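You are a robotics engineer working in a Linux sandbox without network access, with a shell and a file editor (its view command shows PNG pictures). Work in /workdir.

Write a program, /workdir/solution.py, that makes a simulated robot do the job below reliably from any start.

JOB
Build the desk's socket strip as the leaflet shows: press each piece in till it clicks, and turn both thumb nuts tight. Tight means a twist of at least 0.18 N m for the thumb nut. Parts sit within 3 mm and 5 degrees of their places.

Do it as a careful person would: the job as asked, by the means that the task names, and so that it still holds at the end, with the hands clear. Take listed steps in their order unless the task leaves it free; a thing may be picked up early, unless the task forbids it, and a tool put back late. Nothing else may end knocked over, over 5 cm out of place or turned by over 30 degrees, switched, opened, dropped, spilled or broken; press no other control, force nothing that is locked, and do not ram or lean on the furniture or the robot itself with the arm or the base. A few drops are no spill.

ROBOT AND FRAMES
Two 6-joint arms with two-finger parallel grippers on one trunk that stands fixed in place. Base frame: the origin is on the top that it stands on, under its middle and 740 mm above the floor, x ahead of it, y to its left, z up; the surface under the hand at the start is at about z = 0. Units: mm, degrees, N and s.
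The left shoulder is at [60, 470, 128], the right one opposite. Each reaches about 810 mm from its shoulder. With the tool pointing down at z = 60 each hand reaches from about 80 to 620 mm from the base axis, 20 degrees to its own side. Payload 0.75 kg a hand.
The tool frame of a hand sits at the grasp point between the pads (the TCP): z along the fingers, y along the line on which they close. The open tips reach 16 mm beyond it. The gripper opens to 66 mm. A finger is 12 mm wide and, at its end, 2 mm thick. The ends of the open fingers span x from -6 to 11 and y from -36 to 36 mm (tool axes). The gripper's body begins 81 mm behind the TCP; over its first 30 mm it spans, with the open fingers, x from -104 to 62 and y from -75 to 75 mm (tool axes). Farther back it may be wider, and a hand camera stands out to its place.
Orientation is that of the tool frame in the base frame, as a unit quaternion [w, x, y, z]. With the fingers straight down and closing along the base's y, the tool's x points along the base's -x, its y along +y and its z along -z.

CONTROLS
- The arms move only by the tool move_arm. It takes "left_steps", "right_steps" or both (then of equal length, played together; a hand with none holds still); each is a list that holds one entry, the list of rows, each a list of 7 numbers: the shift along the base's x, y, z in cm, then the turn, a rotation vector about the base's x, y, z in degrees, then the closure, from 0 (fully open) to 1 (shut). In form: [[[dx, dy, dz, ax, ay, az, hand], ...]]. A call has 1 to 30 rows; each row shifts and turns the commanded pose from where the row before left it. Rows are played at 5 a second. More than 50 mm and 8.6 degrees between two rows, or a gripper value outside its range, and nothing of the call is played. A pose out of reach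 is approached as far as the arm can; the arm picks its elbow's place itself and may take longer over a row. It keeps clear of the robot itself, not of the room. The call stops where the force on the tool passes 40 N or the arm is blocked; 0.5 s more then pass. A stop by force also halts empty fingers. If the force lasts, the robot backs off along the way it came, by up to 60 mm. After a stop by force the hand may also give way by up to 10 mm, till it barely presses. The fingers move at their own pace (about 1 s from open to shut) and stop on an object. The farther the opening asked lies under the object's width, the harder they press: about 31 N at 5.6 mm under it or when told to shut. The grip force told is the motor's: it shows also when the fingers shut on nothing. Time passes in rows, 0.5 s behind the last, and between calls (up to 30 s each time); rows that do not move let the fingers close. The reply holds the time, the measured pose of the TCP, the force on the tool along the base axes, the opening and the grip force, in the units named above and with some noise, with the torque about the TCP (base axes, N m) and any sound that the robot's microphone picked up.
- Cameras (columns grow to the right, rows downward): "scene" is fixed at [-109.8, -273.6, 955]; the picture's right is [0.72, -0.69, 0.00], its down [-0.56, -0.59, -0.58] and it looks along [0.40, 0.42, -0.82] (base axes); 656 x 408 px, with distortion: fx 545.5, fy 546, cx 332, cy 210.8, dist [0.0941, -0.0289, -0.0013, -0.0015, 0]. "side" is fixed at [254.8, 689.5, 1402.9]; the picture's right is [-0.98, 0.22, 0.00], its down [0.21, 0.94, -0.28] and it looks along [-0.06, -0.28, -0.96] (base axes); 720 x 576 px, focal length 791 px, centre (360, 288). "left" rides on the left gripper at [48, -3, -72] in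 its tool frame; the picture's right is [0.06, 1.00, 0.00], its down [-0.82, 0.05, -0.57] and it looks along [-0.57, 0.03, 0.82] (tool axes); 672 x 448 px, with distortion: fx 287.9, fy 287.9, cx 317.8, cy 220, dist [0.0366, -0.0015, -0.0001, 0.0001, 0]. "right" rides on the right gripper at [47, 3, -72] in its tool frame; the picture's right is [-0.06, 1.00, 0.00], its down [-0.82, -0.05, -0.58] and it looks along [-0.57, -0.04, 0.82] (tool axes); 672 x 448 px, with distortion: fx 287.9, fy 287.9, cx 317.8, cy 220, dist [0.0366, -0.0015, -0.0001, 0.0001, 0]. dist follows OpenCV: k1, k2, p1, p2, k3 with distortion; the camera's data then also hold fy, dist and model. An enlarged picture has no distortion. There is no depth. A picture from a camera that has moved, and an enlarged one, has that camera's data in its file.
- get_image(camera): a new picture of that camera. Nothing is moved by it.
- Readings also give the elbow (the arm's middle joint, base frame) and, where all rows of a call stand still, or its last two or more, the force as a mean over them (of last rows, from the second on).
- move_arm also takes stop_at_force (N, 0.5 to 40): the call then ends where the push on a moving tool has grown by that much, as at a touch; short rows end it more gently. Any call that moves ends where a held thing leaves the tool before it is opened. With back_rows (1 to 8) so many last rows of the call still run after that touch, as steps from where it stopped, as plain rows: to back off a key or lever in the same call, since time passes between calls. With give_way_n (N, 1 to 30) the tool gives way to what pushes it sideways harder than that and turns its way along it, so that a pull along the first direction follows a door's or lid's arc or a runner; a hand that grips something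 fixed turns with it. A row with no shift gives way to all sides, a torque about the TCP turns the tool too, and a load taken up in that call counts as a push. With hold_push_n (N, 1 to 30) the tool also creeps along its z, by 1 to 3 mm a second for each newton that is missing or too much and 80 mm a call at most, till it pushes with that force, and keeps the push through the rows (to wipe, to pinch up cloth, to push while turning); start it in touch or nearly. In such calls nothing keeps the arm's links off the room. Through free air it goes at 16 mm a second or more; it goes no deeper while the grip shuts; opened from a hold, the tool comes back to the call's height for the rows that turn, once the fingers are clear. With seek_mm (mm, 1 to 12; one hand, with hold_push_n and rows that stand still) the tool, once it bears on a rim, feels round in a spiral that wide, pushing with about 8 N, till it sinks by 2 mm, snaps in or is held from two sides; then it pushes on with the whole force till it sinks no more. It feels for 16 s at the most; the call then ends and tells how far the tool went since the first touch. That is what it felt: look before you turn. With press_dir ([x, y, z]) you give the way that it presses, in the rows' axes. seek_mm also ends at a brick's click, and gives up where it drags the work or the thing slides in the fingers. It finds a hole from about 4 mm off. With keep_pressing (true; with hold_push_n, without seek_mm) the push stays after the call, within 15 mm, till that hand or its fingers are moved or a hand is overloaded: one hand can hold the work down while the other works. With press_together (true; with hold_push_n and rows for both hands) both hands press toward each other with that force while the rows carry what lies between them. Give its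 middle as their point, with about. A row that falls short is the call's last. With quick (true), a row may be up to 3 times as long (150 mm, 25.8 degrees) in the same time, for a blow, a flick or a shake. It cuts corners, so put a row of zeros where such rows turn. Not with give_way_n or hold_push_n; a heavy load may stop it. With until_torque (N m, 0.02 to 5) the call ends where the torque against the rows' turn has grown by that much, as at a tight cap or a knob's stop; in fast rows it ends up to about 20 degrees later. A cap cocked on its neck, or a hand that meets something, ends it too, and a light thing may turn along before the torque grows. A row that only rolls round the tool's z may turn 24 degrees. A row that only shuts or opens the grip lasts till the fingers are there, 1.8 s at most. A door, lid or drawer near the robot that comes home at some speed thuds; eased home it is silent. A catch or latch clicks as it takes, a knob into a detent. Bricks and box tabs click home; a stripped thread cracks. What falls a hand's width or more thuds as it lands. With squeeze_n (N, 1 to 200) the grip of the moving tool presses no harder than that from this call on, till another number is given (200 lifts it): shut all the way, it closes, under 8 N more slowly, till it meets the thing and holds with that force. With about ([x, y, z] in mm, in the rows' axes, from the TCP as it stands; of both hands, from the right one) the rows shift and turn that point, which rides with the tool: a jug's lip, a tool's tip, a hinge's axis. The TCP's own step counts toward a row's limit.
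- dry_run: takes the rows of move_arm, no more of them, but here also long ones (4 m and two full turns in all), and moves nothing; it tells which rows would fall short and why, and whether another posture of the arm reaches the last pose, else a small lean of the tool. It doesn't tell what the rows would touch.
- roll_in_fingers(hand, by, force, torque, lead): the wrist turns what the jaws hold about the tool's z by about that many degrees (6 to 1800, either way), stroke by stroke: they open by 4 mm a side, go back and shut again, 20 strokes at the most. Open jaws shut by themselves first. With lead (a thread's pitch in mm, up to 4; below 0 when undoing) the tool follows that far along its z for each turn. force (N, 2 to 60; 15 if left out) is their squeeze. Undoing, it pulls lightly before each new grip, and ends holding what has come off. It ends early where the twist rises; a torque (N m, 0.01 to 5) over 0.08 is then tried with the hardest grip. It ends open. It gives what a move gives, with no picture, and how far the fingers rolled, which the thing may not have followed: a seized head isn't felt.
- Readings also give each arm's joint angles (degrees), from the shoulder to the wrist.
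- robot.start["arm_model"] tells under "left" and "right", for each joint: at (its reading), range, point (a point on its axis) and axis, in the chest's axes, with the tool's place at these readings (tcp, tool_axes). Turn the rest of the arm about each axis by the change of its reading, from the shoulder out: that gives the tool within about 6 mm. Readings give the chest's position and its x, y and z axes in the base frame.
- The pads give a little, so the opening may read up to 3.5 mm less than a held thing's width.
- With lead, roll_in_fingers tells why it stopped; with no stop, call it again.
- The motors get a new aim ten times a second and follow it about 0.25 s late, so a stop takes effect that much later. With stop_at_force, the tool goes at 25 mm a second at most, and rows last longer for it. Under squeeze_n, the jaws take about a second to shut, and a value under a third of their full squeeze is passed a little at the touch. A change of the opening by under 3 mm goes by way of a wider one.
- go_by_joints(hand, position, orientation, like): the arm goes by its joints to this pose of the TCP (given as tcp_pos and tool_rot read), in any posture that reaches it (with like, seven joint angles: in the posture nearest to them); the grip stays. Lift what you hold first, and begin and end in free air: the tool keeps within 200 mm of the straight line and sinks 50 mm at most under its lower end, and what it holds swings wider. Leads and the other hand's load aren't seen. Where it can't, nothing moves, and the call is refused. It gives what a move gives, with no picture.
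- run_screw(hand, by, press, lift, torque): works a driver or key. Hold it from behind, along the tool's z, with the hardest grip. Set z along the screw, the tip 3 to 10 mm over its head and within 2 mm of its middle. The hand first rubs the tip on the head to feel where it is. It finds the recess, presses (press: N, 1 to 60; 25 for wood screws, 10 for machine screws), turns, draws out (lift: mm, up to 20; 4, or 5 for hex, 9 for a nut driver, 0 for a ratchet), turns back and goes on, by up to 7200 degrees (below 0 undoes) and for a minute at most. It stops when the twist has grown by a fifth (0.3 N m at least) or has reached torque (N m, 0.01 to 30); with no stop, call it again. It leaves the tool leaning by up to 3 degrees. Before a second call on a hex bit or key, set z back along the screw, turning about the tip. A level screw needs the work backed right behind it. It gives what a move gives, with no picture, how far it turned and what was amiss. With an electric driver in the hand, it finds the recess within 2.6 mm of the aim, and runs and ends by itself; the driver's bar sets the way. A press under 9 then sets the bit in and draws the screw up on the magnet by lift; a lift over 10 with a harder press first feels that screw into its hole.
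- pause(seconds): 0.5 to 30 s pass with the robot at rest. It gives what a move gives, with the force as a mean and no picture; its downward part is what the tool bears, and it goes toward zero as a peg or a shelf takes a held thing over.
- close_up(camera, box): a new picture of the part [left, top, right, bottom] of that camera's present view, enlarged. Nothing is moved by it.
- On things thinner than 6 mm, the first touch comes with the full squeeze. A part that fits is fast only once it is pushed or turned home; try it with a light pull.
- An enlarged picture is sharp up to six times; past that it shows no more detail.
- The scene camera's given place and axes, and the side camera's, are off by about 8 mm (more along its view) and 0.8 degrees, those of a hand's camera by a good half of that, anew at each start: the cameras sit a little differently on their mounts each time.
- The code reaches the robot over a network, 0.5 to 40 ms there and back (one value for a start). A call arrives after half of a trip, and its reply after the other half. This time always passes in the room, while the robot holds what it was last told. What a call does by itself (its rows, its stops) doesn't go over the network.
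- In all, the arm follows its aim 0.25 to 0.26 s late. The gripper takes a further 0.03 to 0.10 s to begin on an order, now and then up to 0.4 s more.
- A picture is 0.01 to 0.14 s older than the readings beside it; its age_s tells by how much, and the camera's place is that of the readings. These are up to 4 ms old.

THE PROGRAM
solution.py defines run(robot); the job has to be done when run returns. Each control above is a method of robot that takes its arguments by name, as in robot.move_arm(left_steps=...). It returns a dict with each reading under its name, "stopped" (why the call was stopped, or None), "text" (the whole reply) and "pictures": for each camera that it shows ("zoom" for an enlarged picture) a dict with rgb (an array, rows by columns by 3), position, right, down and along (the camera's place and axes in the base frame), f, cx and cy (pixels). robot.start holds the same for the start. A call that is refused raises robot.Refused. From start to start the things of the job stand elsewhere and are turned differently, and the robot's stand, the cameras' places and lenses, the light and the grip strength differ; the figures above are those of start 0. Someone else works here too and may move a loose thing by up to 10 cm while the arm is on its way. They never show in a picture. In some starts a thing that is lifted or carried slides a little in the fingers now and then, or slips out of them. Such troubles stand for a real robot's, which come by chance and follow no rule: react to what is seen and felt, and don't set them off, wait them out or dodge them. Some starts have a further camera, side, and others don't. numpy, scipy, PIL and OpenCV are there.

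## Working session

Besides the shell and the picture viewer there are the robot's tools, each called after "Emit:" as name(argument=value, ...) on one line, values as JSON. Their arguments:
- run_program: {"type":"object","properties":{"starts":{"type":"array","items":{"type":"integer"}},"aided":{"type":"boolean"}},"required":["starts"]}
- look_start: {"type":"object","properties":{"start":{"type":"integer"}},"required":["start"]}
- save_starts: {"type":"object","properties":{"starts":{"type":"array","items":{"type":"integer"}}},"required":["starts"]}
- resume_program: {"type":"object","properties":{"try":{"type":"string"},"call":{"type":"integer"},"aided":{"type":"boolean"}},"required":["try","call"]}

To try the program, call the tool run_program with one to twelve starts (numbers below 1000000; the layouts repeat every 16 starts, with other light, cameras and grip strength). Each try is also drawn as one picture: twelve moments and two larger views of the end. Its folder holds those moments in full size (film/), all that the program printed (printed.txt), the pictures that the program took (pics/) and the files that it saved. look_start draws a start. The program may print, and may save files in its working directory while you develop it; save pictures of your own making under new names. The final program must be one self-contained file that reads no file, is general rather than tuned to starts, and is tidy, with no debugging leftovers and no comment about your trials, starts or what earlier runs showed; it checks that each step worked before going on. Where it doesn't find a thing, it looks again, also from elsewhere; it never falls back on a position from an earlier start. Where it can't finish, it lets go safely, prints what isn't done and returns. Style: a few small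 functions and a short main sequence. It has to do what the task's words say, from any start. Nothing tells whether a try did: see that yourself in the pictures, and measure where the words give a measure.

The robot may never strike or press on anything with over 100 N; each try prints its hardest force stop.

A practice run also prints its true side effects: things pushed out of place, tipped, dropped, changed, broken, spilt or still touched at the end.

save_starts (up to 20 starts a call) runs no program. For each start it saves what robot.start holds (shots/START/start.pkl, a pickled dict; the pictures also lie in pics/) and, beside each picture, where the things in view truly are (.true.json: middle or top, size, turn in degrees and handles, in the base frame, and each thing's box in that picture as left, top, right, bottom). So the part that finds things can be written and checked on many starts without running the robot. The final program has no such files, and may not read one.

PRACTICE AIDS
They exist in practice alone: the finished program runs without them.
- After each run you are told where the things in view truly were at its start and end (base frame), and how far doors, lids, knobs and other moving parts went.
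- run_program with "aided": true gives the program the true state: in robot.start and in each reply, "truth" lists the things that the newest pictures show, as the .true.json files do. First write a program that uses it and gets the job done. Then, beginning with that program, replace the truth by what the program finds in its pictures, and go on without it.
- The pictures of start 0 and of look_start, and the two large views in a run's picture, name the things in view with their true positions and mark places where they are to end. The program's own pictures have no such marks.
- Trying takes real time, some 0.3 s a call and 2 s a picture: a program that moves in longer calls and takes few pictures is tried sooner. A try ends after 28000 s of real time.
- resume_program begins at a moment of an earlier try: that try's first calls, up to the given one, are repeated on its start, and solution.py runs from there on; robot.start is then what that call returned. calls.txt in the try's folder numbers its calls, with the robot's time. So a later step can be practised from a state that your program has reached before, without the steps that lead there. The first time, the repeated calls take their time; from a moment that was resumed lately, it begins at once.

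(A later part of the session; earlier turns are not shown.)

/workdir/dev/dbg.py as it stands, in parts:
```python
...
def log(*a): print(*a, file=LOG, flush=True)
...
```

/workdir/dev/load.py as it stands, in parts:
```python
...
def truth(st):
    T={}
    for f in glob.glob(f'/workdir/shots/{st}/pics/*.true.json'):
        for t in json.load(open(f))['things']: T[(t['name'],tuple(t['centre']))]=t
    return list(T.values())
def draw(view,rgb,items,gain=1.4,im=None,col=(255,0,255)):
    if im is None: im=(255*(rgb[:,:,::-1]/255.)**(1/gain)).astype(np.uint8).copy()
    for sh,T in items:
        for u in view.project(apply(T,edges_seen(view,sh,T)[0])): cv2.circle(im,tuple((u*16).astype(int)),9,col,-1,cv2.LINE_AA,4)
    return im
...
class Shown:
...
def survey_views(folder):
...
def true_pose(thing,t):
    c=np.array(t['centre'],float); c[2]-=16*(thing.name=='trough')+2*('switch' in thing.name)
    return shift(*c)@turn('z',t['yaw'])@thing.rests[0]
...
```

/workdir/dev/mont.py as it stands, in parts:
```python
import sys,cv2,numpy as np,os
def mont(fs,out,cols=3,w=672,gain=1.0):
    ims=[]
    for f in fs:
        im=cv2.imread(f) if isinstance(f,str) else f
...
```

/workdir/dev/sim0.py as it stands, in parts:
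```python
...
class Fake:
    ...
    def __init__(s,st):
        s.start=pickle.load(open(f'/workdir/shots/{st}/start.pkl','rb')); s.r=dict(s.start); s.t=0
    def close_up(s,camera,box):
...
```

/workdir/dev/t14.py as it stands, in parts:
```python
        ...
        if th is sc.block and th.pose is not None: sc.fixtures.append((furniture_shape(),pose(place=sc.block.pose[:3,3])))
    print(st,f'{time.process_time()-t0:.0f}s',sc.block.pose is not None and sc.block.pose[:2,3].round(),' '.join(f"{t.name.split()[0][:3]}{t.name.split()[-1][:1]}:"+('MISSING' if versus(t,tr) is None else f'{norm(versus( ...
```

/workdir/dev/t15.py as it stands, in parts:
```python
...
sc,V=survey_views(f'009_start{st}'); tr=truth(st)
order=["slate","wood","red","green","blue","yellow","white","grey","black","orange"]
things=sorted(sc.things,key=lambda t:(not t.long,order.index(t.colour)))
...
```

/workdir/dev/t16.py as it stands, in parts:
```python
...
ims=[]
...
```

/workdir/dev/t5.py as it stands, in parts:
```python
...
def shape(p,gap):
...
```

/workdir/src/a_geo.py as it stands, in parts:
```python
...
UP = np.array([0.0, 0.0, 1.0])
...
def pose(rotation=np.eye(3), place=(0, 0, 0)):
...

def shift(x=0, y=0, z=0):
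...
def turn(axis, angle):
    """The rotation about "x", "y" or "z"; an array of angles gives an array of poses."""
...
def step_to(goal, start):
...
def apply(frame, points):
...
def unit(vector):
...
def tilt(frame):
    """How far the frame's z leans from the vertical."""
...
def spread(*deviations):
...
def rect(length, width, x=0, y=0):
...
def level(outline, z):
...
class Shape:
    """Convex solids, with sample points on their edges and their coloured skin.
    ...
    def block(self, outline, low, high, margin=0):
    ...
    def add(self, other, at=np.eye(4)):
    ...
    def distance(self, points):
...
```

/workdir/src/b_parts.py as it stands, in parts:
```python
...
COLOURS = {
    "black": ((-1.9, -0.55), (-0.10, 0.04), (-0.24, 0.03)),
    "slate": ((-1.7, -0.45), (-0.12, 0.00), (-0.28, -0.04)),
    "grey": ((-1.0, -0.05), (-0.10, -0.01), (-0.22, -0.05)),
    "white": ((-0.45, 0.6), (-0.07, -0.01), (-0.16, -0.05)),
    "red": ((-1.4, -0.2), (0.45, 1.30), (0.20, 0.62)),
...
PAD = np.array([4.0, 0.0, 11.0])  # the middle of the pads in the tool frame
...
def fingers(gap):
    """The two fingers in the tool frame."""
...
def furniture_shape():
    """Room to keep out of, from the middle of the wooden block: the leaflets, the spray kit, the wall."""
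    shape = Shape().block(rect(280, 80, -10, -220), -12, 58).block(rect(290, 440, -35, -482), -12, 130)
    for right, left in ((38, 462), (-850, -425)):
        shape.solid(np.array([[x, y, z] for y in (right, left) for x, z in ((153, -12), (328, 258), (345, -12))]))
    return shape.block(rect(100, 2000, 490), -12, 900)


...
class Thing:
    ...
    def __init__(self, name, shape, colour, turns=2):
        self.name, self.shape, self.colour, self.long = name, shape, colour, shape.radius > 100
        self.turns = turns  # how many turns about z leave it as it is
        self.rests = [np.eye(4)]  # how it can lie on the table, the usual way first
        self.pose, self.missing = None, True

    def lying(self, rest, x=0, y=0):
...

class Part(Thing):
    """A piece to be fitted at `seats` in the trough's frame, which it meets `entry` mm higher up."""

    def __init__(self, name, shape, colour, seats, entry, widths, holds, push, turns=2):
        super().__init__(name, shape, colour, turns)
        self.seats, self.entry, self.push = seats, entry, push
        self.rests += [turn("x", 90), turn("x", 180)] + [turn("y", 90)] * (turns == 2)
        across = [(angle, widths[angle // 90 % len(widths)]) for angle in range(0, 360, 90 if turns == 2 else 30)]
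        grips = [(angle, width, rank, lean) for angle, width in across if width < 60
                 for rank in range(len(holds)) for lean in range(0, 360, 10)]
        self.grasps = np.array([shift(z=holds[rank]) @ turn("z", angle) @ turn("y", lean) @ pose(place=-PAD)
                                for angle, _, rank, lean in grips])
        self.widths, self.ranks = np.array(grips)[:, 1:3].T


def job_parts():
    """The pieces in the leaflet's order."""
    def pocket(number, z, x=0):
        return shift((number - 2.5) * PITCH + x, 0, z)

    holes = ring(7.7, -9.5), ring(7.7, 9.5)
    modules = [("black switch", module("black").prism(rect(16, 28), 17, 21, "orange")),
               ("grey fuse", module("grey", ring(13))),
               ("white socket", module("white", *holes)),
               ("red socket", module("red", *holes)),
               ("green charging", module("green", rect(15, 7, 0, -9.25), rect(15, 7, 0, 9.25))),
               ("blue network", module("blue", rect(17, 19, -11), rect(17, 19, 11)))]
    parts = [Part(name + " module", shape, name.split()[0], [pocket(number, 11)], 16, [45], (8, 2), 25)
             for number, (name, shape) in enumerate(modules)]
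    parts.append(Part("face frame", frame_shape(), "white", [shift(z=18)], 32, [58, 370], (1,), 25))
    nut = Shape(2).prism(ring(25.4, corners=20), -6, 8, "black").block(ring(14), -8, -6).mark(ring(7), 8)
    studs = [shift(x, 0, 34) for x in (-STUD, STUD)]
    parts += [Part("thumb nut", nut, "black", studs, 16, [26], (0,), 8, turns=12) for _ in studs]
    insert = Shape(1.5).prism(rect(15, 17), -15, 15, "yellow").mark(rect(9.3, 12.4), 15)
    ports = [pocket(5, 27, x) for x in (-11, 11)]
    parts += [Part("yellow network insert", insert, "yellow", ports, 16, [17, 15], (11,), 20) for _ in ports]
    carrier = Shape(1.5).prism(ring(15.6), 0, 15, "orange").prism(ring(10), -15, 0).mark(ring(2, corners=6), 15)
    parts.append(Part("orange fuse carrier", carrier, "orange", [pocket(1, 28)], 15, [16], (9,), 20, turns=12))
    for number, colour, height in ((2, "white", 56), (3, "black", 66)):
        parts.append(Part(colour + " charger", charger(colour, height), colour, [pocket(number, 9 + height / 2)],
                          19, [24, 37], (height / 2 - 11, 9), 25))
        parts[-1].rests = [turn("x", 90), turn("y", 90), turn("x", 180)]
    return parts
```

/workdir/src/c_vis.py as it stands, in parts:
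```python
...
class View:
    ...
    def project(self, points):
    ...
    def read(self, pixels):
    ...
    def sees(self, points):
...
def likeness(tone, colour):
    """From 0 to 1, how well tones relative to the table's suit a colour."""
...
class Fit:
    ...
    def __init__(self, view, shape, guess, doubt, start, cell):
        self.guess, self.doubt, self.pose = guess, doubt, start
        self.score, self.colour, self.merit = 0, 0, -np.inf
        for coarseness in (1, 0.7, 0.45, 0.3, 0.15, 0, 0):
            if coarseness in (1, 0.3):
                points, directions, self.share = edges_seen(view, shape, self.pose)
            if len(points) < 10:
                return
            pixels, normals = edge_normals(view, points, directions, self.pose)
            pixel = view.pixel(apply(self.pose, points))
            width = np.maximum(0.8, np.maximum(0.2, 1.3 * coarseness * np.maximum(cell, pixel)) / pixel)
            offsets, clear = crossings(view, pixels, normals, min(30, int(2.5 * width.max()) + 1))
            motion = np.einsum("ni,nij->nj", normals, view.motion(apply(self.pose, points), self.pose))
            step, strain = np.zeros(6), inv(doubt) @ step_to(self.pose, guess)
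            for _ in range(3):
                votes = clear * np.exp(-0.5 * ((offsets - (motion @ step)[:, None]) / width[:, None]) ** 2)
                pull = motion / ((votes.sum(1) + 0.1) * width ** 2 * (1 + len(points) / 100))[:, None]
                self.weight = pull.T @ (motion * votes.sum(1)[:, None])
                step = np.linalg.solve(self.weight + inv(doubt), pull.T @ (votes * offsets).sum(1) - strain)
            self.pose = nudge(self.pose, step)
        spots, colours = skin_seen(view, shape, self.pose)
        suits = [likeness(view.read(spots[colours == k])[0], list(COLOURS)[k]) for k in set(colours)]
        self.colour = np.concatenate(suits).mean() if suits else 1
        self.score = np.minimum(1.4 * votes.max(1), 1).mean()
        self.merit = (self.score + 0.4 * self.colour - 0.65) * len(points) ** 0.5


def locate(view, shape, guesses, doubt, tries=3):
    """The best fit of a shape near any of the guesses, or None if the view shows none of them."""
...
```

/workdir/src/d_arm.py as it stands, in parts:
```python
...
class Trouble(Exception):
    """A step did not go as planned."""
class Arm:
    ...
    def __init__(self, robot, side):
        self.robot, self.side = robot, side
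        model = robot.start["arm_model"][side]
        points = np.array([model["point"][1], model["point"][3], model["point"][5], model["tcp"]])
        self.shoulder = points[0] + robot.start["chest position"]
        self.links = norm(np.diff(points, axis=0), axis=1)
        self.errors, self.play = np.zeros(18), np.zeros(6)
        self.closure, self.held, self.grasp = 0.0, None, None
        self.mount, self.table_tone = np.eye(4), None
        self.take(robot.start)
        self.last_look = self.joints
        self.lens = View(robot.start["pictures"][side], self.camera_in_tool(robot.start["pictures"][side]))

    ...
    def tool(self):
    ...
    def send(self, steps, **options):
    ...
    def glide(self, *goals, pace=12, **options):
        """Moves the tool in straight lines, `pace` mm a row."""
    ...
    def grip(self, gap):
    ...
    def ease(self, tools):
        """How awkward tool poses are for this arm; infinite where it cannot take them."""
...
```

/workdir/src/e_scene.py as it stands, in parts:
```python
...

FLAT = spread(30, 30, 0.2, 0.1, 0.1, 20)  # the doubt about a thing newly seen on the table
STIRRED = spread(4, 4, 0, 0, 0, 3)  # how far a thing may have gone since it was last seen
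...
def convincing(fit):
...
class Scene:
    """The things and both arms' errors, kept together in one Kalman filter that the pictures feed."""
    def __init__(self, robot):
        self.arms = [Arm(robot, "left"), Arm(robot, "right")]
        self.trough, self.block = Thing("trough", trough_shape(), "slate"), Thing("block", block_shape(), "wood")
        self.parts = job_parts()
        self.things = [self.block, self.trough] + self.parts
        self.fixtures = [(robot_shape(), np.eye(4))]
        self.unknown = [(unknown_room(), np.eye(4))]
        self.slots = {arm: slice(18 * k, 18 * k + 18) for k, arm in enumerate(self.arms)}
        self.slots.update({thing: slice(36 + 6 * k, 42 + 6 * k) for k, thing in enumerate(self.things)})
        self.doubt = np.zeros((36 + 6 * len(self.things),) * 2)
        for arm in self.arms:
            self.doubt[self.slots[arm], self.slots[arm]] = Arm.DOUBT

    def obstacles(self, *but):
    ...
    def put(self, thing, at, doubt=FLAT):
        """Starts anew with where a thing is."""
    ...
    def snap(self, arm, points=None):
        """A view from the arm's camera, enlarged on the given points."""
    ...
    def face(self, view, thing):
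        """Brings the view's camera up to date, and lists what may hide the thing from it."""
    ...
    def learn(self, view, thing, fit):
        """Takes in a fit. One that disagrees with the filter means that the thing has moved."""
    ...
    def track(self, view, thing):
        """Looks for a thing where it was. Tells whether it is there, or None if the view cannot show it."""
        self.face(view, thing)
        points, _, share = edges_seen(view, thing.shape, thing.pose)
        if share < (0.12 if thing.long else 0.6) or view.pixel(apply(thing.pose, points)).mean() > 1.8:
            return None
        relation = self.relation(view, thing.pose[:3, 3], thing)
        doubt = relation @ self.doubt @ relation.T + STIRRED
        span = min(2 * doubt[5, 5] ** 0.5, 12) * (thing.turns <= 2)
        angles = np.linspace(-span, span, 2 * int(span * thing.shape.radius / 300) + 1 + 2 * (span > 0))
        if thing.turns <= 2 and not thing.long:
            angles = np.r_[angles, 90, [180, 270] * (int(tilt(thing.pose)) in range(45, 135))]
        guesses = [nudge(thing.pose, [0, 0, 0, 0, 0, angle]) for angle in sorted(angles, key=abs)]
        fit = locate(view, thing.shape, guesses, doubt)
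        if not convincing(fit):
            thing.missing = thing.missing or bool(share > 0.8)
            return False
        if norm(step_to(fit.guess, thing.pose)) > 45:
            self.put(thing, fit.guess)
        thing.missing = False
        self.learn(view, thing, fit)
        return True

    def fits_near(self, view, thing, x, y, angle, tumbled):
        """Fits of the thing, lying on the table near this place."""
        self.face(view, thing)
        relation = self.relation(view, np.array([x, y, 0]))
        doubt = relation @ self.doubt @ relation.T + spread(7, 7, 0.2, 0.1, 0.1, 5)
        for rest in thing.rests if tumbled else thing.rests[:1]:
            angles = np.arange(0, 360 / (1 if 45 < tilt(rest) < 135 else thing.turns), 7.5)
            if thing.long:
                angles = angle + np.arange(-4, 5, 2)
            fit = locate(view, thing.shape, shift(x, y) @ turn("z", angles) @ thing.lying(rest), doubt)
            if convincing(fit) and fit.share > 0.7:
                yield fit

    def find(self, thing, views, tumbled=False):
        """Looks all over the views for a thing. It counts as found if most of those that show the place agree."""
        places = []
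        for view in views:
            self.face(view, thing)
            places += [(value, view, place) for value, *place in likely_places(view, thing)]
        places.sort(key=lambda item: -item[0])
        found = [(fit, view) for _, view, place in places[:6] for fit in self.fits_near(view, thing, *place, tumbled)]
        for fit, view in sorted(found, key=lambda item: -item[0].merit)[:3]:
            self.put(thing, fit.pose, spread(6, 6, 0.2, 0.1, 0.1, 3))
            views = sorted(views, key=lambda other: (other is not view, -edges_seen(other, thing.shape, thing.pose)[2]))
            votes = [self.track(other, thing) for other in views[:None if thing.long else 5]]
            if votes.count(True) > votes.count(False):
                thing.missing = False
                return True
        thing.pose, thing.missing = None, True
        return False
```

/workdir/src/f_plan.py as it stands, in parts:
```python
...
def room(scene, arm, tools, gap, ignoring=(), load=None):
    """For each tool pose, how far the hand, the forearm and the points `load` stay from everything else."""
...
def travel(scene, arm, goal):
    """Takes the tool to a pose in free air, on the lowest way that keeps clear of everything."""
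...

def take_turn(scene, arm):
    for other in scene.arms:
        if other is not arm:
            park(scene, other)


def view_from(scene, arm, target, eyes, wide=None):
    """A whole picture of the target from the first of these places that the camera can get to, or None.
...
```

```bash
cd /workdir/dev; sed -i '3,5d' t16.py; rm -f ../v/a.png; python3 t16.py
```

```text
0 [287.0, 245.0] -91.0 [378.0, 228.0] -92.0 far: [('white ch', 440, -150), ('black ch', 250, -134)]
2 [306.0, 240.0] -83.0 [407.0, 264.0] -91.0 far: [('thumb nu', 500, -118)]
3 [222.0, 153.0] -96.0 [334.0, 169.0] -87.0 far: [('yellow n', 93, -65), ('thumb nu', 342, -164), ('yellow n', 291, -220), ('white ch', 132, -187), ('black ch', 437, -159)]
4 [230.0, 170.0] -90.0 [355.0, 170.0] -90.0 far: [('thumb nu', 362, -146), ('orange f', 476, -164)]
5 [209.0, 21.0] 95.0 [390.0, 79.0] -87.0 far: [('thumb nu', 173, -204), ('yellow n', 249, -244), ('thumb nu', 301, -197), ('black ch', 631, -188)]
6 [305.0, 130.0] -92.0 [426.0, 106.0] 84.0 far: [('thumb nu', 360, -196), ('yellow n', 476, -222), ('thumb nu', 431, -198), ('yellow n', 485, -293), ('white ch', 58, -84), ('black ch', 248, -195), ('orange f', 189, -124)]
7 [316.0, 233.0] -88.0 [454.0, 231.0] -83.0 far: [('yellow n', 331, -141), ('white ch', 112, -85), ('black ch', 505, -124)]
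8 [296.0, 101.0] -90.0 [384.0, 129.0] -86.0 far: [('thumb nu', 505, -164), ('white ch', 359, -205), ('black ch', 118, -243), ('orange f', 418, -156)]
9 [308.0, 97.0] -92.0 [397.0, 102.0] -87.0 far: [('thumb nu', 568, -164), ('white ch', 202, -232), ('black ch', 301, -227), ('orange f', 348, -275)]
10 [177.0, 72.0] 118.0 [410.0, 127.0] -111.0 far: [('thumb nu', 140, -153), ('yellow n', 507, -128), ('thumb nu', 405, -217), ('yellow n', 349, -180), ('white ch', 323, -270), ('black ch', 564, -248), ('orange f', 493, -85)]
11 [276.0, 184.0] -89.0 [405.0, 220.0] -90.0 far: [('thumb nu', 353, -130), ('yellow n', 480, -80), ('orange f', 295, -115)]
12 [292.0, 266.0] -85.0 [172.0, 132.0] 90.0 far: [('yellow n', 310, -99), ('thumb nu', 285, -262), ('yellow n', 186, -299), ('black ch', 440, -61)]
13 [176.0, 131.0] -75.0 [403.0, 129.0] -91.0 far: [('thumb nu', 210, -104), ('thumb nu', 115, -141), ('yellow n', 509, -68), ('white ch', 561, -163), ('black ch', 308, -230)]
14 [330.0, 134.0] 92.0 [405.0, 170.0] -90.0 far: [('thumb nu', 184, -156), ('yellow n', 357, -148), ('thumb nu', 543, -110), ('yellow n', 433, -167), ('black ch', 527, -238), ('orange f', 639, -83)]
[ 364.83 -124.74    7.3 ]
```

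View /workdir/v/a.png

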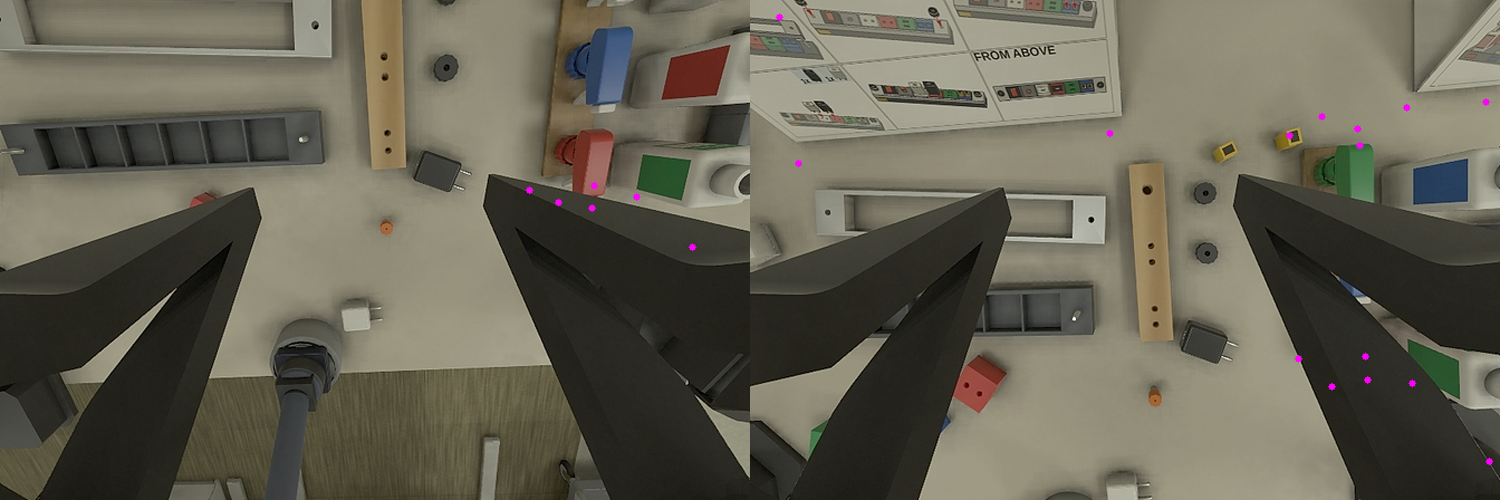

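```bash
cd /workdir/dev; cat > t16.py <<'E'
from load import *
sc,V=survey_views('009_start3')
sc.find(sc.trough,V); sc.find(sc.parts[6],V); sc.find(sc.block,V)
ims=[]
for v,z in ((V[3],8),(V[0],66),(V[2],8)):
    sc.track(v,sc.block); sc.face(v,None); B=sc.block.pose[:3,3]; print(B)
    xs=np.arange(260,-220,-.8); ys=np.arange(60,-340,-.8)
    G=np.stack(np.meshgrid(xs,ys,indexing='ij'),-1); u=v.project(level(G.reshape(-1,2)+B[:2],z)).reshape(G.shape).astype(np.float32)
    im=cv2.remap(draw(v,v.rgb,[]),u[...,0],u[...,1],cv2.INTER_LINEAR)
    for x in range(-200,260,50): r=int((260-x)/.8); im[r,::3]=255; cv2.putText(im,str(x),(0,r),0,.45,(0,0,255))
    for y in range(-300,60,50): c=int((60-y)/.8); im[::3,c]=255; cv2.putText(im,str(y),(c,12),0,.45,(0,0,255))
    ims.append(im)
mont(ims,'/workdir/v/a.png',3,500)
E
rm -f ../v/a.png; python3 t16.py
```

```text
[311.05 -85.48   7.86]
[311.09 -86.03   7.85]
[310.72 -86.19   7.84]
```

View /workdir/v/a.png

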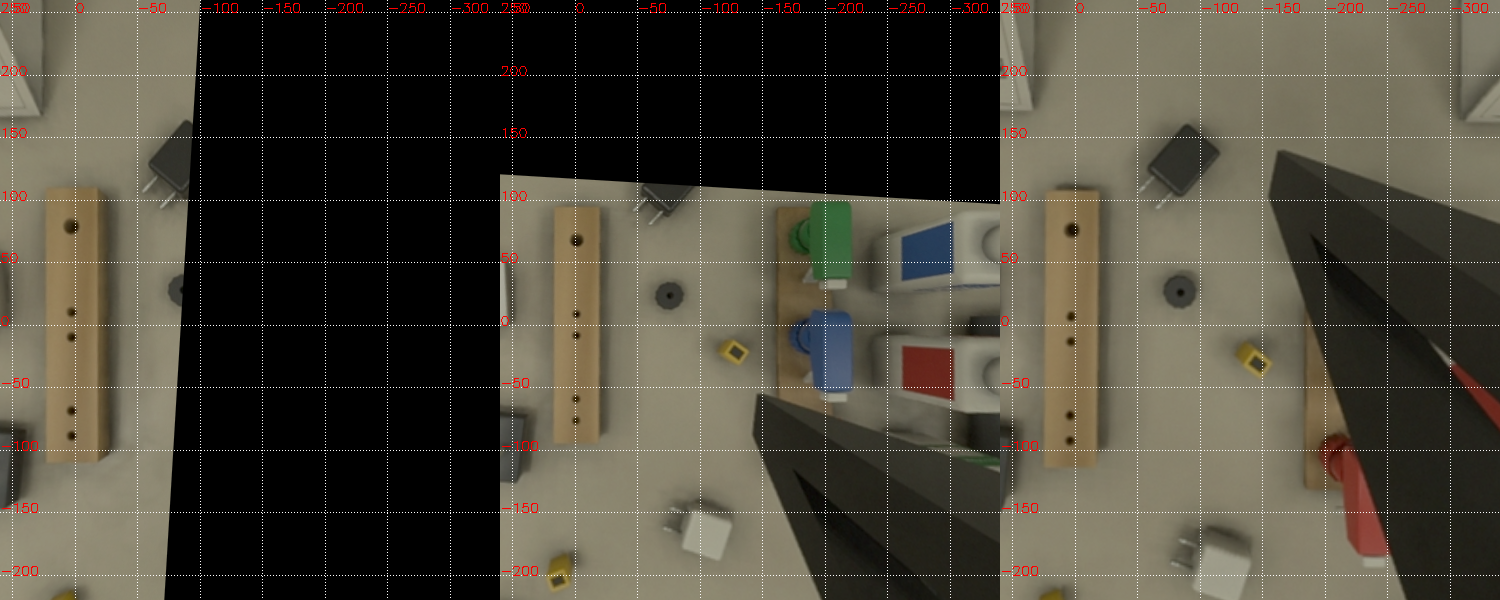

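```bash
cd /workdir; python3 - <<'E'
p='src/e_scene.py'; s=open(p).read()
s=s.replace("self.put(thing, fit.pose, spread(6, 6, 0.2, 0.1, 0.1, 3))","self.put(thing, fit.guess)")
a=s.index('        places.sort('); b=s.index('        for fit, view in sorted(found')
s=s[:a]+'''        tried, found = [], []
        for _, view, place in sorted(places, key=lambda item: -item[0]):
            if len(tried) < 10 and sum(norm(np.subtract(place, other)[:2]) < 30 for other in tried) < 2:
                tried.append(place)
                found += [(fit, view) for fit in self.fits_near(view, thing, *place, tumbled)]
            if any(fit.score > 0.8 and fit.colour > 0.8 and fit.share > 0.9 for fit, _ in found):
                break
'''+s[b:]
s=s.replace("FLAT = spread(30, 30, 0.2, 0.1, 0.1, 20)","FLAT = spread(10, 10, 0.2, 0.1, 0.1, 4)").replace("if convincing(fit) and fit.share > 0.7:","if convincing(fit) and fit.share > 0.65:")
open(p,'w').write(s)
p='src/b_parts.py'; s=open(p).read()
s=s.replace("shape = Shape().block(rect(280, 80, -10, -220), -12, 58).block(rect(290, 440, -35, -482), -12, 130)","shape = Shape().block(rect(248, 56, -10, -210), -12, -2).block(rect(256, 42, -25, -208), -12, 56)\n    shape.block(rect(290, 440, -35, -482), -12, 130)")
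open(p,'w').write(s)
E
cd dev; sed -i 's/"white","grey"/"grey","white"/' t14.py t15.py;  (python3 t14.py 0 2 3 5 6 > /tmp/a.txt 2>&1 &  python3 t14.py 7 8 10 12 13 > /tmp/b.txt 2>&1; wait); cat /tmp/a.txt /tmp/b.txt
```

```text
0 32s [358. -31.] trot:11/-1 blam:8/-2 grem:8/0 whim:7/1 redm:9/-2 grem:13/0 blum:7/-0 facf:11/-0 thun:12/0 thun:12/0 yeli:8/-73 yeli:8/2 orac:11/0 whic:10/1 blac:7/0
2 26s [368.  31.] trot:3/1 blam:8/-0 grem:2/-90 whim:14/89 redm:5/-0 grem:8/0 blum:8/0 facf:3/1 thun:10/0 thun:7/0 yeli:2/-1 yeli:3/1 orac:3/0 whic:5/-1 blac:11/0
3 28s [317. -86.] trot:2/-0 blam:4/0 grem:5/-89 whim:3/-0 redm:3/1 grem:6/0 blum:4/-0 facf:0/0 thun:7/0 thun:6/0 yeli:11/-8 yeli:6/3 orac:3/0 whic:9/0 blac:12/1
5 26s [ 364. -125.] trot:2/-2 blam:9/-1 grem:6/-1 whim:10/-1 redm:9/-1 grem:5/-1 blum:13/0 facf:5/-1 thun:8/0 thun:7/0 yeli:6/-2 yeli:3/-3 orac:10/0 whic:6/-2 blac:23/-1
6 32s [ 362. -117.] trot:1/-0 blam:3/0 grem:134/-2 whim:136/0 redm:4/-0 grem:4/-0 blum:3/-1 facf:2/-0 thun:7/0 thun:7/0 yeli:10/84 yeli:6/-1 orac:3/0 whic:9/-0 blac:9/-0
7 26s [365. -21.] trot:1/-0 blam:9/0 grem:6/90 whim:2/1 redm:10/-0 grem:4/-1 blum:6/2 facf:4/0 thun:9/0 thun:5/0 yeli:4/-4 yeli:2/-3 orac:3/0 whic:7/1 blac:4/1
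8 28s [ 371. -117.] trot:4/1 blam:7/-0 grem:4/-89 whim:6/1 redm:6/0 grem:8/0 blum:8/1 facf:4/-0 thun:5/0 thun:10/0 yeli:7/-6 yeli:5/1 orac:12/0 whic:7/0 blac:5/-0
10 29s [ 372. -118.] trot:3/1 blam:6/0 grem:8/-0 whim:6/-0 redm:9/0 grem:9/1 blum:3/0 facf:5/0 thun:4/0 thun:10/0 yeli:8/88 yeli:5/11 orac:10/0 whic:9/1 blac:18/1
12 28s [ 369. -120.] trot:2/1 blam:3/1 grem:5/1 whim:3/1 redm:4/-0 grem:6/-0 blum:7/-0 facf:3/-0 thun:3/0 thun:8/0 yeli:8/2 yeli:4/-1 orac:4/0 whic:7/1 blac:8/-0
13 25s [ 367. -126.] trot:6/-1 blam:9/-0 grem:12/89 whim:6/-0 redm:10/-1 grem:9/-1 blum:11/1 facf:6/-1 thun:5/0 thun:3/0 yeli:4/-1 yeli:9/-6 orac:5/0 whic:13/-1 blac:11/-1
```

```bash
cd /workdir; python3 - <<'E'
p='src/c_vis.py'; s=open(p).read()
s=s.replace("""        suits = [likeness(view.read(spots[colours == k])[0], list(COLOURS)[k]) for k in set(colours)]
        self.colour = np.concatenate(suits).mean() if suits else 1
""","""        tones = view.read(spots)[0] if len(spots) else np.zeros((1, 3))
        suits = [likeness(tones[colours == k], list(COLOURS)[k]) for k in set(colours)]
        self.colour, self.light = np.concatenate(suits).mean() if suits else 1, np.percentile(tones[:, 0], 80)
""")
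open(p,'w').write(s)
p='src/b_parts.py'; s=open(p).read()
s=s.replace("self.pose, self.missing = None, True","self.pose, self.missing, self.lights = None, True, []")
a=s.index('class Part(Thing)'); b=s.index('def job_parts')
s=s[:a]+'''class Part(Thing):
    """A piece to be fitted at one of `seats` in the trough's frame, which it meets `entry` mm higher up.

    It is gripped across one of `widths` (along its y, along its x) at one of the heights `holds`,
    the best first, and the tool may lean by `lean` degrees when it is pressed in.
    """

    def __init__(self, name, shape, colour, seats, entry, widths, holds, turns=2, lean=25, pad=PAD):
        super().__init__(name, shape, colour, turns)
        self.seats, self.entry, self.lean, self.fitted = seats, entry, lean, False
        self.rests += [turn("x", 90), turn("x", 180)] + [turn("y", 90)] * (turns == 2)
        self.twins = turn("z", np.arange(turns) * 360 / turns)
        across = [(angle, widths[angle // 90 % len(widths)]) for angle in range(0, 360, 90 if turns == 2 else 30)]
        grips = [(angle, width, rank, slant) for angle, width in across if width < 60
                 for rank in range(len(holds)) for slant in range(0, 360, 10)]
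        self.grasps = np.array([shift(z=holds[rank]) @ turn("z", angle) @ turn("y", slant) @ pose(place=-pad)
                                for angle, _, rank, slant in grips])
        self.widths, self.ranks = np.array(grips)[:, 1:3].T


'''+s[b:]
s=s.replace("16, [45], (8, 2), 25)","16, [45], (8, 2))").replace("[58, 370], (1,), 25)","[58, 370], (1,))").replace("[26], (0,), 8, turns=12)","[26], (0,), 12, 5, PAD * UP)").replace("(11,), 20)","(11,))").replace("(9,), 20, turns=12)","(9,), 12)").replace("(height / 2 - 11, 9), 25)","(height / 2 - 11, 9), lean=60)")
open(p,'w').write(s)
p='src/e_scene.py'; s=open(p).read()
s=s.replace("        thing.missing = False\n        self.learn(view, thing, fit)\n","        thing.missing = False\n        thing.lights.append(fit.light)\n        self.learn(view, thing, fit)\n")
s=s.replace("            self.put(thing, fit.guess)\n            views","            self.put(thing, fit.guess)\n            thing.lights = []\n            views")
open(p,'w').write(s)
p='src/d_arm.py'; s=open(p).read()
s=s.replace("self.closure, self.held, self.grasp = 0.0, None, None","self.closure, self.held, self.grasp, self.width = 0.0, None, None, 0")
open(p,'w').write(s)
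E
cat > src/g_look.py <<'E'


# ---------------------------------------------------------------- looking for things

def overview(scene, aside=0):
    """Pictures of the whole table from both hands."""
    views = []
    for arm, lanes in zip(scene.arms[::-1], ((-110,), (130, 420))):
        spots = [(x, y + aside, (0, 1, 0)) for y in lanes for x in (310, 130, 520)[::1 if y < 300 else -1]]
        for x, y, wide in spots + [(300, lanes[0] + 115, (1, 0, 0))]:
            over = np.clip(x + aside, 190, 400), y if wide[1] else arm.shoulder[1] / 2
            eyes = [(over[0] + dx, over[1] + dy, z) for z in (420, 380, 340) for dx in (0, 40, -40) for dy in (0, 60, -60)]
            views.append(view_from(scene, arm, (x, y, 0), eyes, wide))
    return [view for view in views if view]


def take_stock(scene, views, tumbled=False):
    """Finds what is missing, the long and the brightly coloured things first."""
    order = "slate wood red green blue yellow grey white black orange".split()
    for thing in sorted(scene.things, key=lambda thing: (not thing.long, order.index(thing.colour))):
        if thing.missing and scene.find(thing, views, tumbled) and thing is scene.block:
            scene.fixtures.append((furniture_shape(), pose(place=thing.pose[:3, 3])))
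    scene.unknown = []
    grey, white = scene.parts[1:3]
    if grey.pose is not None and white.pose is not None and np.median(grey.lights) > np.median(white.lights):
        for part, at, lights in ((grey, white.pose, white.lights), (white, grey.pose, grey.lights)):
            scene.put(part, at)
            part.lights = lights


def nearest_first(scene, place):
    return sorted(scene.arms, key=lambda arm: norm(arm.shoulder - place) - 150 * (arm is scene.active))


def find_yellow_end(scene):
    """Turns the trough's frame so that its x points away from the yellow mark."""
    trough, mark = scene.trough, np.array([[x, -29.3, z] for x in range(-178, -154, 4) for z in (-2, 1, 4)])
    for away, height in ((110, 190), (150, 150), (80, 230)):
        ways = [np.eye(4), turn("z", 180)]
        for way in sorted(ways, key=lambda way: apply(trough.pose @ way, mark)[0, 0]):
            target = apply(trough.pose @ way, mark.mean(0))[0]
            eyes = apply(trough.pose @ way, [(x, -29 - away, height) for x in (-140, -100, -180, -40)])
            views = (view_from(scene, arm, target, eyes) for arm in nearest_first(scene, target))
            view = next(filter(None, views), None)
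            if view and scene.track(view, trough):
                scene.face(view, trough)
                points = apply(trough.pose @ way, mark)
                if (likeness(view.read(view.project(points))[0], "yellow") * view.sees(points)).mean() > 0.35:
                    trough.pose = trough.pose @ way
                    return
    raise Trouble("the trough's yellow mark was not seen")
E
cat > src/h_grasp.py <<'E'


# ---------------------------------------------------------------- choosing grasps

HOVER = shift(z=45)
RELAY = 14  # the cost of putting a part down and gripping it anew


def reach_cost(arm, tools):
    cost = np.full(tools.shape[:-2], np.inf)
    near = (tilt(tools) > 110) & (norm(tools[..., :3, 3] - arm.shoulder, axis=-1) < 820)
    cost[near] = arm.ease(tools[near]) + arm.ease(HOVER @ tools[near]) / 3
    return cost


def grip_cost(scene, arm, part, tools, gaps):
    """How awkward and how cramped it is to be at a part with these tool poses and openings."""
    cost, gaps = reach_cost(arm, tools), np.minimum(gaps, 66) + np.zeros(tools.shape[:-2])
    for gap in np.unique(gaps[np.isfinite(cost)]):
        chosen = np.isfinite(cost) & (gaps == gap)
        free = room(scene, arm, tools[chosen], gap, [part])
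        cost[chosen] += np.where(free > 0.5, 6 * np.exp(-abs(free) / 3), np.inf)
    return cost


def seat_options(scene, arm, part, grasps, widths):
    """For each grasp, the cost of its best free seat, and that seat in the trough's frame."""
    seats = np.concatenate([seat @ part.twins for seat in part.seats])
    tools = (scene.trough.pose @ seats)[:, None] @ grasps
    upright = 180 - tilt(tools[0]) <= part.lean + 1
    cost = np.full(tools.shape[:2], np.inf)
    cost[:, upright] = grip_cost(scene, arm, part, tools[:, upright], widths[upright] + 6)
    return cost.min(0), seats[cost.argmin(0)]


def stopovers(scene, part):
    """Free places and ways to put a part down, and what it would cost to go on from each."""
    grid = level(np.mgrid[120:480:30, -300:520:30].reshape(2, -1).T, 8)
    free = np.min([shape.distance(apply(inv(at), grid)) for shape, at in scene.obstacles(part)], axis=0)
    spots = []
    for index in np.argsort(-free):
        if free[index] > min(part.shape.radius, 40) + 12 and all(norm(grid[index] - spot) > 55 for spot in spots):
            spots.append(grid[index])
    poses = np.array([shift(x, y) @ turn("z", angle) @ part.lying(rest) for x, y, _ in spots
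                      for rest in part.rests for angle in range(0, 360, 30)]).reshape(-1, 4, 4)
    onward = 60 + norm(poses[:, :3, 3] - scene.trough.pose[:3, 3], axis=1) / 20 + tilt(poses) / 6
    for arm in scene.arms:
        cost = seat_options(scene, arm, part, part.grasps, part.widths)[0] + 3 * part.ranks
        for index in np.argsort(cost)[:min(np.isfinite(cost).sum(), 48)]:
            onward = np.minimum(onward, reach_cost(arm, poses @ part.grasps[index]) + cost[index])
    cramped = np.min([shape.distance(apply(inv(at), poses[:, :3, 3])) for shape, at in scene.obstacles(part)], axis=0)
    onward += 12 * np.exp(-(cramped - 30) / 25) + 4 * (abs(poses[:, 2, 2] - part.rests[0][2, 2]) > 0.5)
    best = np.argsort(onward)[:600]
    return poses[best], onward[best]


def stopover_option(scene, arm, part, grasp, width, poses, onward):
    """The cost of the best stopover for a grasp, and the part's pose there."""
    poses = (poses[:, None] @ part.twins[:1 if part.turns > 2 and tilt(grasp) > 175 else None]).reshape(-1, 4, 4)
    onward = np.repeat(onward, len(poses) // len(onward))
    best = np.argsort(reach_cost(arm, poses @ grasp) + onward)[:25]
    cost = grip_cost(scene, arm, part, poses[best] @ grasp, width + 14) + onward[best] + RELAY
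    return cost.min(), poses[best[cost.argmin()]]


def choose_grasp(scene, part):
    """The arm, and the number of its grasp, that bring the part to its seat with the least trouble."""
    options, relays = [(np.inf, None, None)], []
    for arm in scene.arms:
        cost = grip_cost(scene, arm, part, part.pose @ part.grasps, part.widths + 14) + 3 * part.ranks
        cost += 2 * (arm is not scene.active)
        able = np.argsort(cost)[:np.isfinite(cost).sum()]
        if len(able):
            onward = seat_options(scene, arm, part, part.grasps[able], part.widths[able])[0]
            options += [(total, arm, index) for total, index in zip(cost[able] + onward, able)]
            relays += [(cost[index], arm, index) for index in able[:12]]
    if min(option[0] for option in options) > RELAY + 14:
        places = stopovers(scene, part)
        options += [(cost + stopover_option(scene, arm, part, part.grasps[index], part.widths[index], *places)[0], arm, index)
                    for cost, arm, index in relays]
    _, arm, index = min(options, key=lambda option: option[0])
    if arm is None:
        raise Trouble(f"neither hand can get at the {part.name}")
    return arm, index
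E
cat > src/i_work.py <<'E'


# ---------------------------------------------------------------- handling the parts

def around(thing, margin):
    return apply(thing.pose, thing.shape.corners + margin * unit(thing.shape.corners))


def sight(scene, arm, thing):
    """Takes a close look at a thing and brings its pose up to date."""
    if not scene.track(scene.snap(arm, around(thing, 30)), thing):
        thing.missing = True
        raise Trouble(f"the {thing.name} is not where it was")


def is_off(miss, most):
    return norm(miss[:3]) > most or norm(miss[3:]) > 2 * most


def fetch(scene, part):
    """Picks a part up from the table."""
    arm, index = choose_grasp(scene, part)
    take_turn(scene, arm)
    for _ in range(3):
        arm.closure, planned = float(np.clip(1 - (part.widths[index] + 14) / 66, 0, 1)), part.pose
        travel(scene, arm, HOVER @ part.pose @ part.grasps[index])
        sight(scene, arm, part)
        if not is_off(step_to(part.pose, planned), 8):
            break
        return
    grasp = part.grasps[index]
    arm.glide(shift(z=25) @ part.pose @ grasp, shift(z=6) @ part.pose @ grasp)
    sight(scene, arm, part)
    arm.glide(part.pose @ grasp, pace=5)
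    arm.grip(0)
    if abs(arm.gap + 1.5 - part.widths[index]) > 4:
        raise Trouble(f"the fingers did not close on the {part.name}")
    arm.held, arm.grasp, arm.width, part.pose = part, grasp, part.widths[index], None
    arm.glide(HOVER @ arm.tool)


def check_hold(scene, view):
    """Measures in the view how the part sits in the fingers."""
    arm = view.arm
    scene.face(view, arm.held)
    axes = np.kron(np.eye(2), view.tool[:3, :3])
    slid = [view.tool @ pose(place=PAD) @ turn("y", angle) @ pose(place=-PAD) @ inv(arm.grasp) for angle in (0, -6, 6)]
    fit = locate(view, arm.held.shape, slid, axes @ spread(3, 0.6, 3, 1, 3, 1) @ axes.T)
    if not convincing(fit):
        raise Trouble(f"the {arm.held.name} does not sit in the fingers as it should")
    arm.grasp = inv(fit.pose) @ view.tool
    view.riders.append((arm.held.shape, inv(arm.grasp)))


def line_up(scene, arm, seat):
    """Brings the held part to just above the mouth of its seat."""
    part, trough = arm.held, scene.trough

    def above(height):
        return trough.pose @ shift(z=part.entry + height) @ seat @ arm.grasp

    travel(scene, arm, above(22))
    for _ in range(6):
        near = apply(trough.pose @ seat, level(rect(130, 90), -seat[2, 3]))
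        view = scene.snap(arm, np.r_[near, apply(arm.tool @ inv(arm.grasp), part.shape.corners)])
        check_hold(scene, view)
        if not scene.track(view, trough):
            trough.missing = True
            raise Trouble("the trough is not where it was")
        miss = step_to(above(3) @ inv(arm.grasp), arm.tool @ inv(arm.grasp))
        log('miss', miss)
        if not is_off(miss * [1, 1, 0.3, 0.5, 0.5, 1], 0.4):
            return
        arm.glide(*[above(10)] * int(norm(miss[:2]) > 2), above(3), pace=6)


def press(arm, force, **options):
    reply = arm.send([np.zeros(6)] * 10, hold_push_n=force, press_dir=[0, 0, -1], **options)
    log(reply['text'])
    return reply


def let_go(scene, arm, at):
    part = arm.held
    arm.grip(arm.width + 8)
    arm.held = None
    scene.put(part, at, spread(2, 2, 0.2, 0.1, 0.1, 2))
    arm.glide(HOVER @ arm.tool)


def set_down(scene, arm, at):
    travel(scene, arm, shift(z=25) @ at @ arm.grasp)
    check_hold(scene, scene.snap(arm))
    arm.glide(shift(z=5) @ at @ arm.grasp, shift(z=-1.5) @ at @ arm.grasp, pace=6)
    let_go(scene, arm, at)


def deliver(scene, arm):
    """Takes the held part to its seat, or to a stopover if the grasp does not suit the seat."""
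    part = arm.held
    (cost,), (seat,) = seat_options(scene, arm, part, arm.grasp[None], np.array([arm.width]))
    if cost > RELAY + 8:
        other_cost, at = stopover_option(scene, arm, part, arm.grasp, arm.width, *stopovers(scene, part))
        if other_cost < cost:
            return set_down(scene, arm, at)
    line_up(scene, arm, seat)
    install(scene, arm, seat)
E
python3 - <<'E'
p='/workdir/src/f_plan.py'; s=open(p).read()
s=s.replace("""def take_turn(scene, arm):
""","""def take_turn(scene, arm):
    scene.active = arm
""")
open(p,'w').write(s)
p='/workdir/src/e_scene.py'; s=open(p).read()
s=s.replace("""        self.trough, self.block =""","""        self.active = None
        self.trough, self.block =""")
open(p,'w').write(s)
E
cat > dev/t17.py <<'E'
from load import *
import load
for st in map(int,sys.argv[1:]) if sys.argv[1:] else [0]+list(range(2,15)):
    rb=Shown(); rb.start=pickle.load(open(f'/workdir/shots/{st}/start.pkl','rb')); sc=Scene(rb); tr=truth(st); used=[]; sc.unknown=[]
    for th in sc.things[1:]:
        t=[t for t in tr if th.name in t['name'] and t not in used][0]; used.append(t); sc.put(th,true_pose(th,t))
    B={0:(358,-25),2:(368,31),3:(315,-85),4:(310,-83),5:(364,-125),6:(362,-120),7:(365,-21),8:(370,-118),10:(371,-118),12:(369,-118),13:(365,-126)}.get(st)
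    if B: sc.put(sc.block,shift(*B,12)); sc.fixtures.append((furniture_shape(),shift(*B,12)))
    out=[]; t0=time.process_time()
    for p in sc.parts:
        o=p.name[:3]+p.name.split()[-1][0]+':'
        for k in range(4):
            try: arm,i=choose_grasp(sc,p)
            except Trouble: o+='STUCK'; break
            sc.active=arm; g=p.grasps[i]; o+=f'{arm.side[0].upper()}{180-tilt(p.pose@g):.0f}'
            (c,),(seat,)=seat_options(sc,arm,p,g[None],p.widths[i:i+1])
            if c>RELAY+8:
                c2,at=stopover_option(sc,arm,p,g,p.widths[i],*stopovers(sc,p))
                if c2<c: p.pose=at; o+=f'>{180-tilt(at@g):.0f}({at[0,3]:.0f},{at[1,3]:.0f},{tilt(at):.0f})'; continue
            o+=f'>{180-tilt(seat@g):.0f}c{c:.0f}'; break
        p.pose=None; sc.trough.shape.add(p.shape,seat); p.seats[:]=[s for s in p.seats if norm(s[:3,3]-seat[:3,3])>1]; out.append(o)
    print(st,f'{time.process_time()-t0:.0f}s',' '.join(out),flush=True)
E
cd dev; (python3 t17.py 0 2 3 4 5 6 > /tmp/a.txt 2>&1 &  python3 t17.py 7 8 10 12 13 > /tmp/b.txt 2>&1; wait); cat /tmp/a.txt /tmp/b.txt
```

```text
0 3s blam:L0>0c2 grem:L0>0c2 whim:L0>0c2 redm:L0>0c2 grem:L0>0c2 blum:L0>0c2 facf:L0>0c2 thun:R20>20(120,120,0)L0>0c2 thun:L10>10(120,180,0)L0>0c2 yeli:L0>0c1 yeli:L0>0c1 orac:L0>0c2 whic:R0>0(150,-30,90)L30>60c9 blac:L40>50c8
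2 2s blam:L0>0c2 grem:L0>0c2 whim:L0>0c2 redm:L0>0c2 grem:L0>0c2 blum:L0>0c2 facf:L0>0c2 thun:L0>0c2 thun:R0>0(150,-60,0)L0>0c2 yeli:L0>0c1 yeli:L10>10c2 orac:L0>0c2 whic:L50>40c4 blac:R30>30(150,-30,90)L30>60c11
3 4s blam:L0>0c2 grem:L0>0c2 whim:L0>0c2 redm:L0>0c2 grem:L0>0c2 blum:L0>0c2 facf:L0>0c2 thun:L0>0c2 thun:R10>10(360,30,0)L0>0c2 yeli:L0>0c1 yeli:R10>10c2 orac:L0>0c2 whic:R0>0(120,-120,90)L30>60c8 blac:R0>0(120,-150,90)L30>60c11
4 6s blam:L0>0c2 grem:L0>0c2 whim:L0>0c2 redm:L0>0c2 grem:L0>0c2 blum:L0>0c2 facf:L0>0c2 thun:L0>0c2 thun:R0>0(120,60,0)L0>0c2 yeli:L0>0c1 yeli:L0>0c1 orac:R0>0(120,60,0)L0>0c2 whic:R10>10(120,60,90)L0>0(420,510,90)L40>50c6 blac:L0>0(420,510,90)L40>50c8
5 1s blam:L10>10c3 grem:L0>0c2 whim:L0>0c2 redm:L0>0c2 grem:L20>20c4 blum:L0>0c2 facf:L0>0c2 thun:R0>0c2 thun:R0>0(120,-30,0)L0>0c2 yeli:R20>20c3 yeli:R20>20c5 orac:L0>0c2 whic:L40>50c6 blac:R40>50c8
6 3s blam:L0>0c2 grem:L0>0c2 whim:L0>0c2 redm:L0>0c2 grem:L0>0c2 blum:L0>0c2 facf:L0>0c2 thun:R0>0c2 thun:R0>0(180,30,0)L0>0c2 yeli:R0>0c2 yeli:R20>20c3 orac:L10>10c2 whic:L0>0(420,510,90)L40>50c6 blac:L40>50c8
7 2s blam:L0>0c2 grem:L0>0c2 whim:L0>0c2 redm:L0>0(150,30,0)L0>0c2 grem:L0>0c2 blum:L0>0c2 facf:L0>0c2 thun:L0>0c2 thun:L0>0c2 yeli:R20>20c4 yeli:L10>10c2 orac:L0>0c2 whic:L0>0(120,150,90)L40>50c6 blac:L40>50c8
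8 3s blam:L0>0c2 grem:L0>0c2 whim:L10>10c2 redm:L0>0c2 grem:L0>0c2 blum:L0>0c2 facf:L0>0c2 thun:R0>0c2 thun:L0>0c2 yeli:L0>0c2 yeli:L10>10c2 orac:R0>0(150,-60,0)L0>0c2 whic:R0>0(150,-60,90)L30>60c8 blac:L40>50c8
10 5s blam:L0>0c2 grem:L0>0c2 whim:L0>0c2 redm:L0>0c2 grem:L0>0c2 blum:L0>0c2 facf:L0>0c2 thun:R0>0c2 thun:R0>0(120,-90,0)L0>0c2 yeli:R10>10(120,-90,0)L0>0c1 yeli:R0>0(120,-90,0)L0>0c2 orac:R10>10c2 whic:R30>30(120,-150,90)R30>60c9 blac:R10>10(120,-150,90)L30>60c11
12 4s blam:L0>0c2 grem:L0>0c2 whim:L0>0c2 redm:L0>0c2 grem:L0>0c2 blum:L0>0c2 facf:L0>0c2 thun:L0>0c2 thun:R0>0(150,-30,0)L0>0c2 yeli:STUCK yeli:R0>0(150,-30,0)L0>0c1 orac:L0>0c2 whic:L30>60c9 blac:R0>0(150,120,90)L30>60c11
13 3s blam:L0>0c2 grem:L10>10c2 whim:L0>0c2 redm:L0>0c2 grem:L0>0c2 blum:L0>0c2 facf:L0>0c2 thun:R0>0c2 thun:R0>0(120,-60,0)L0>0c3 yeli:L0>0c1 yeli:R20>20c3 orac:L0>0c2 whic:R40>50c11 blac:R40>50c8
```

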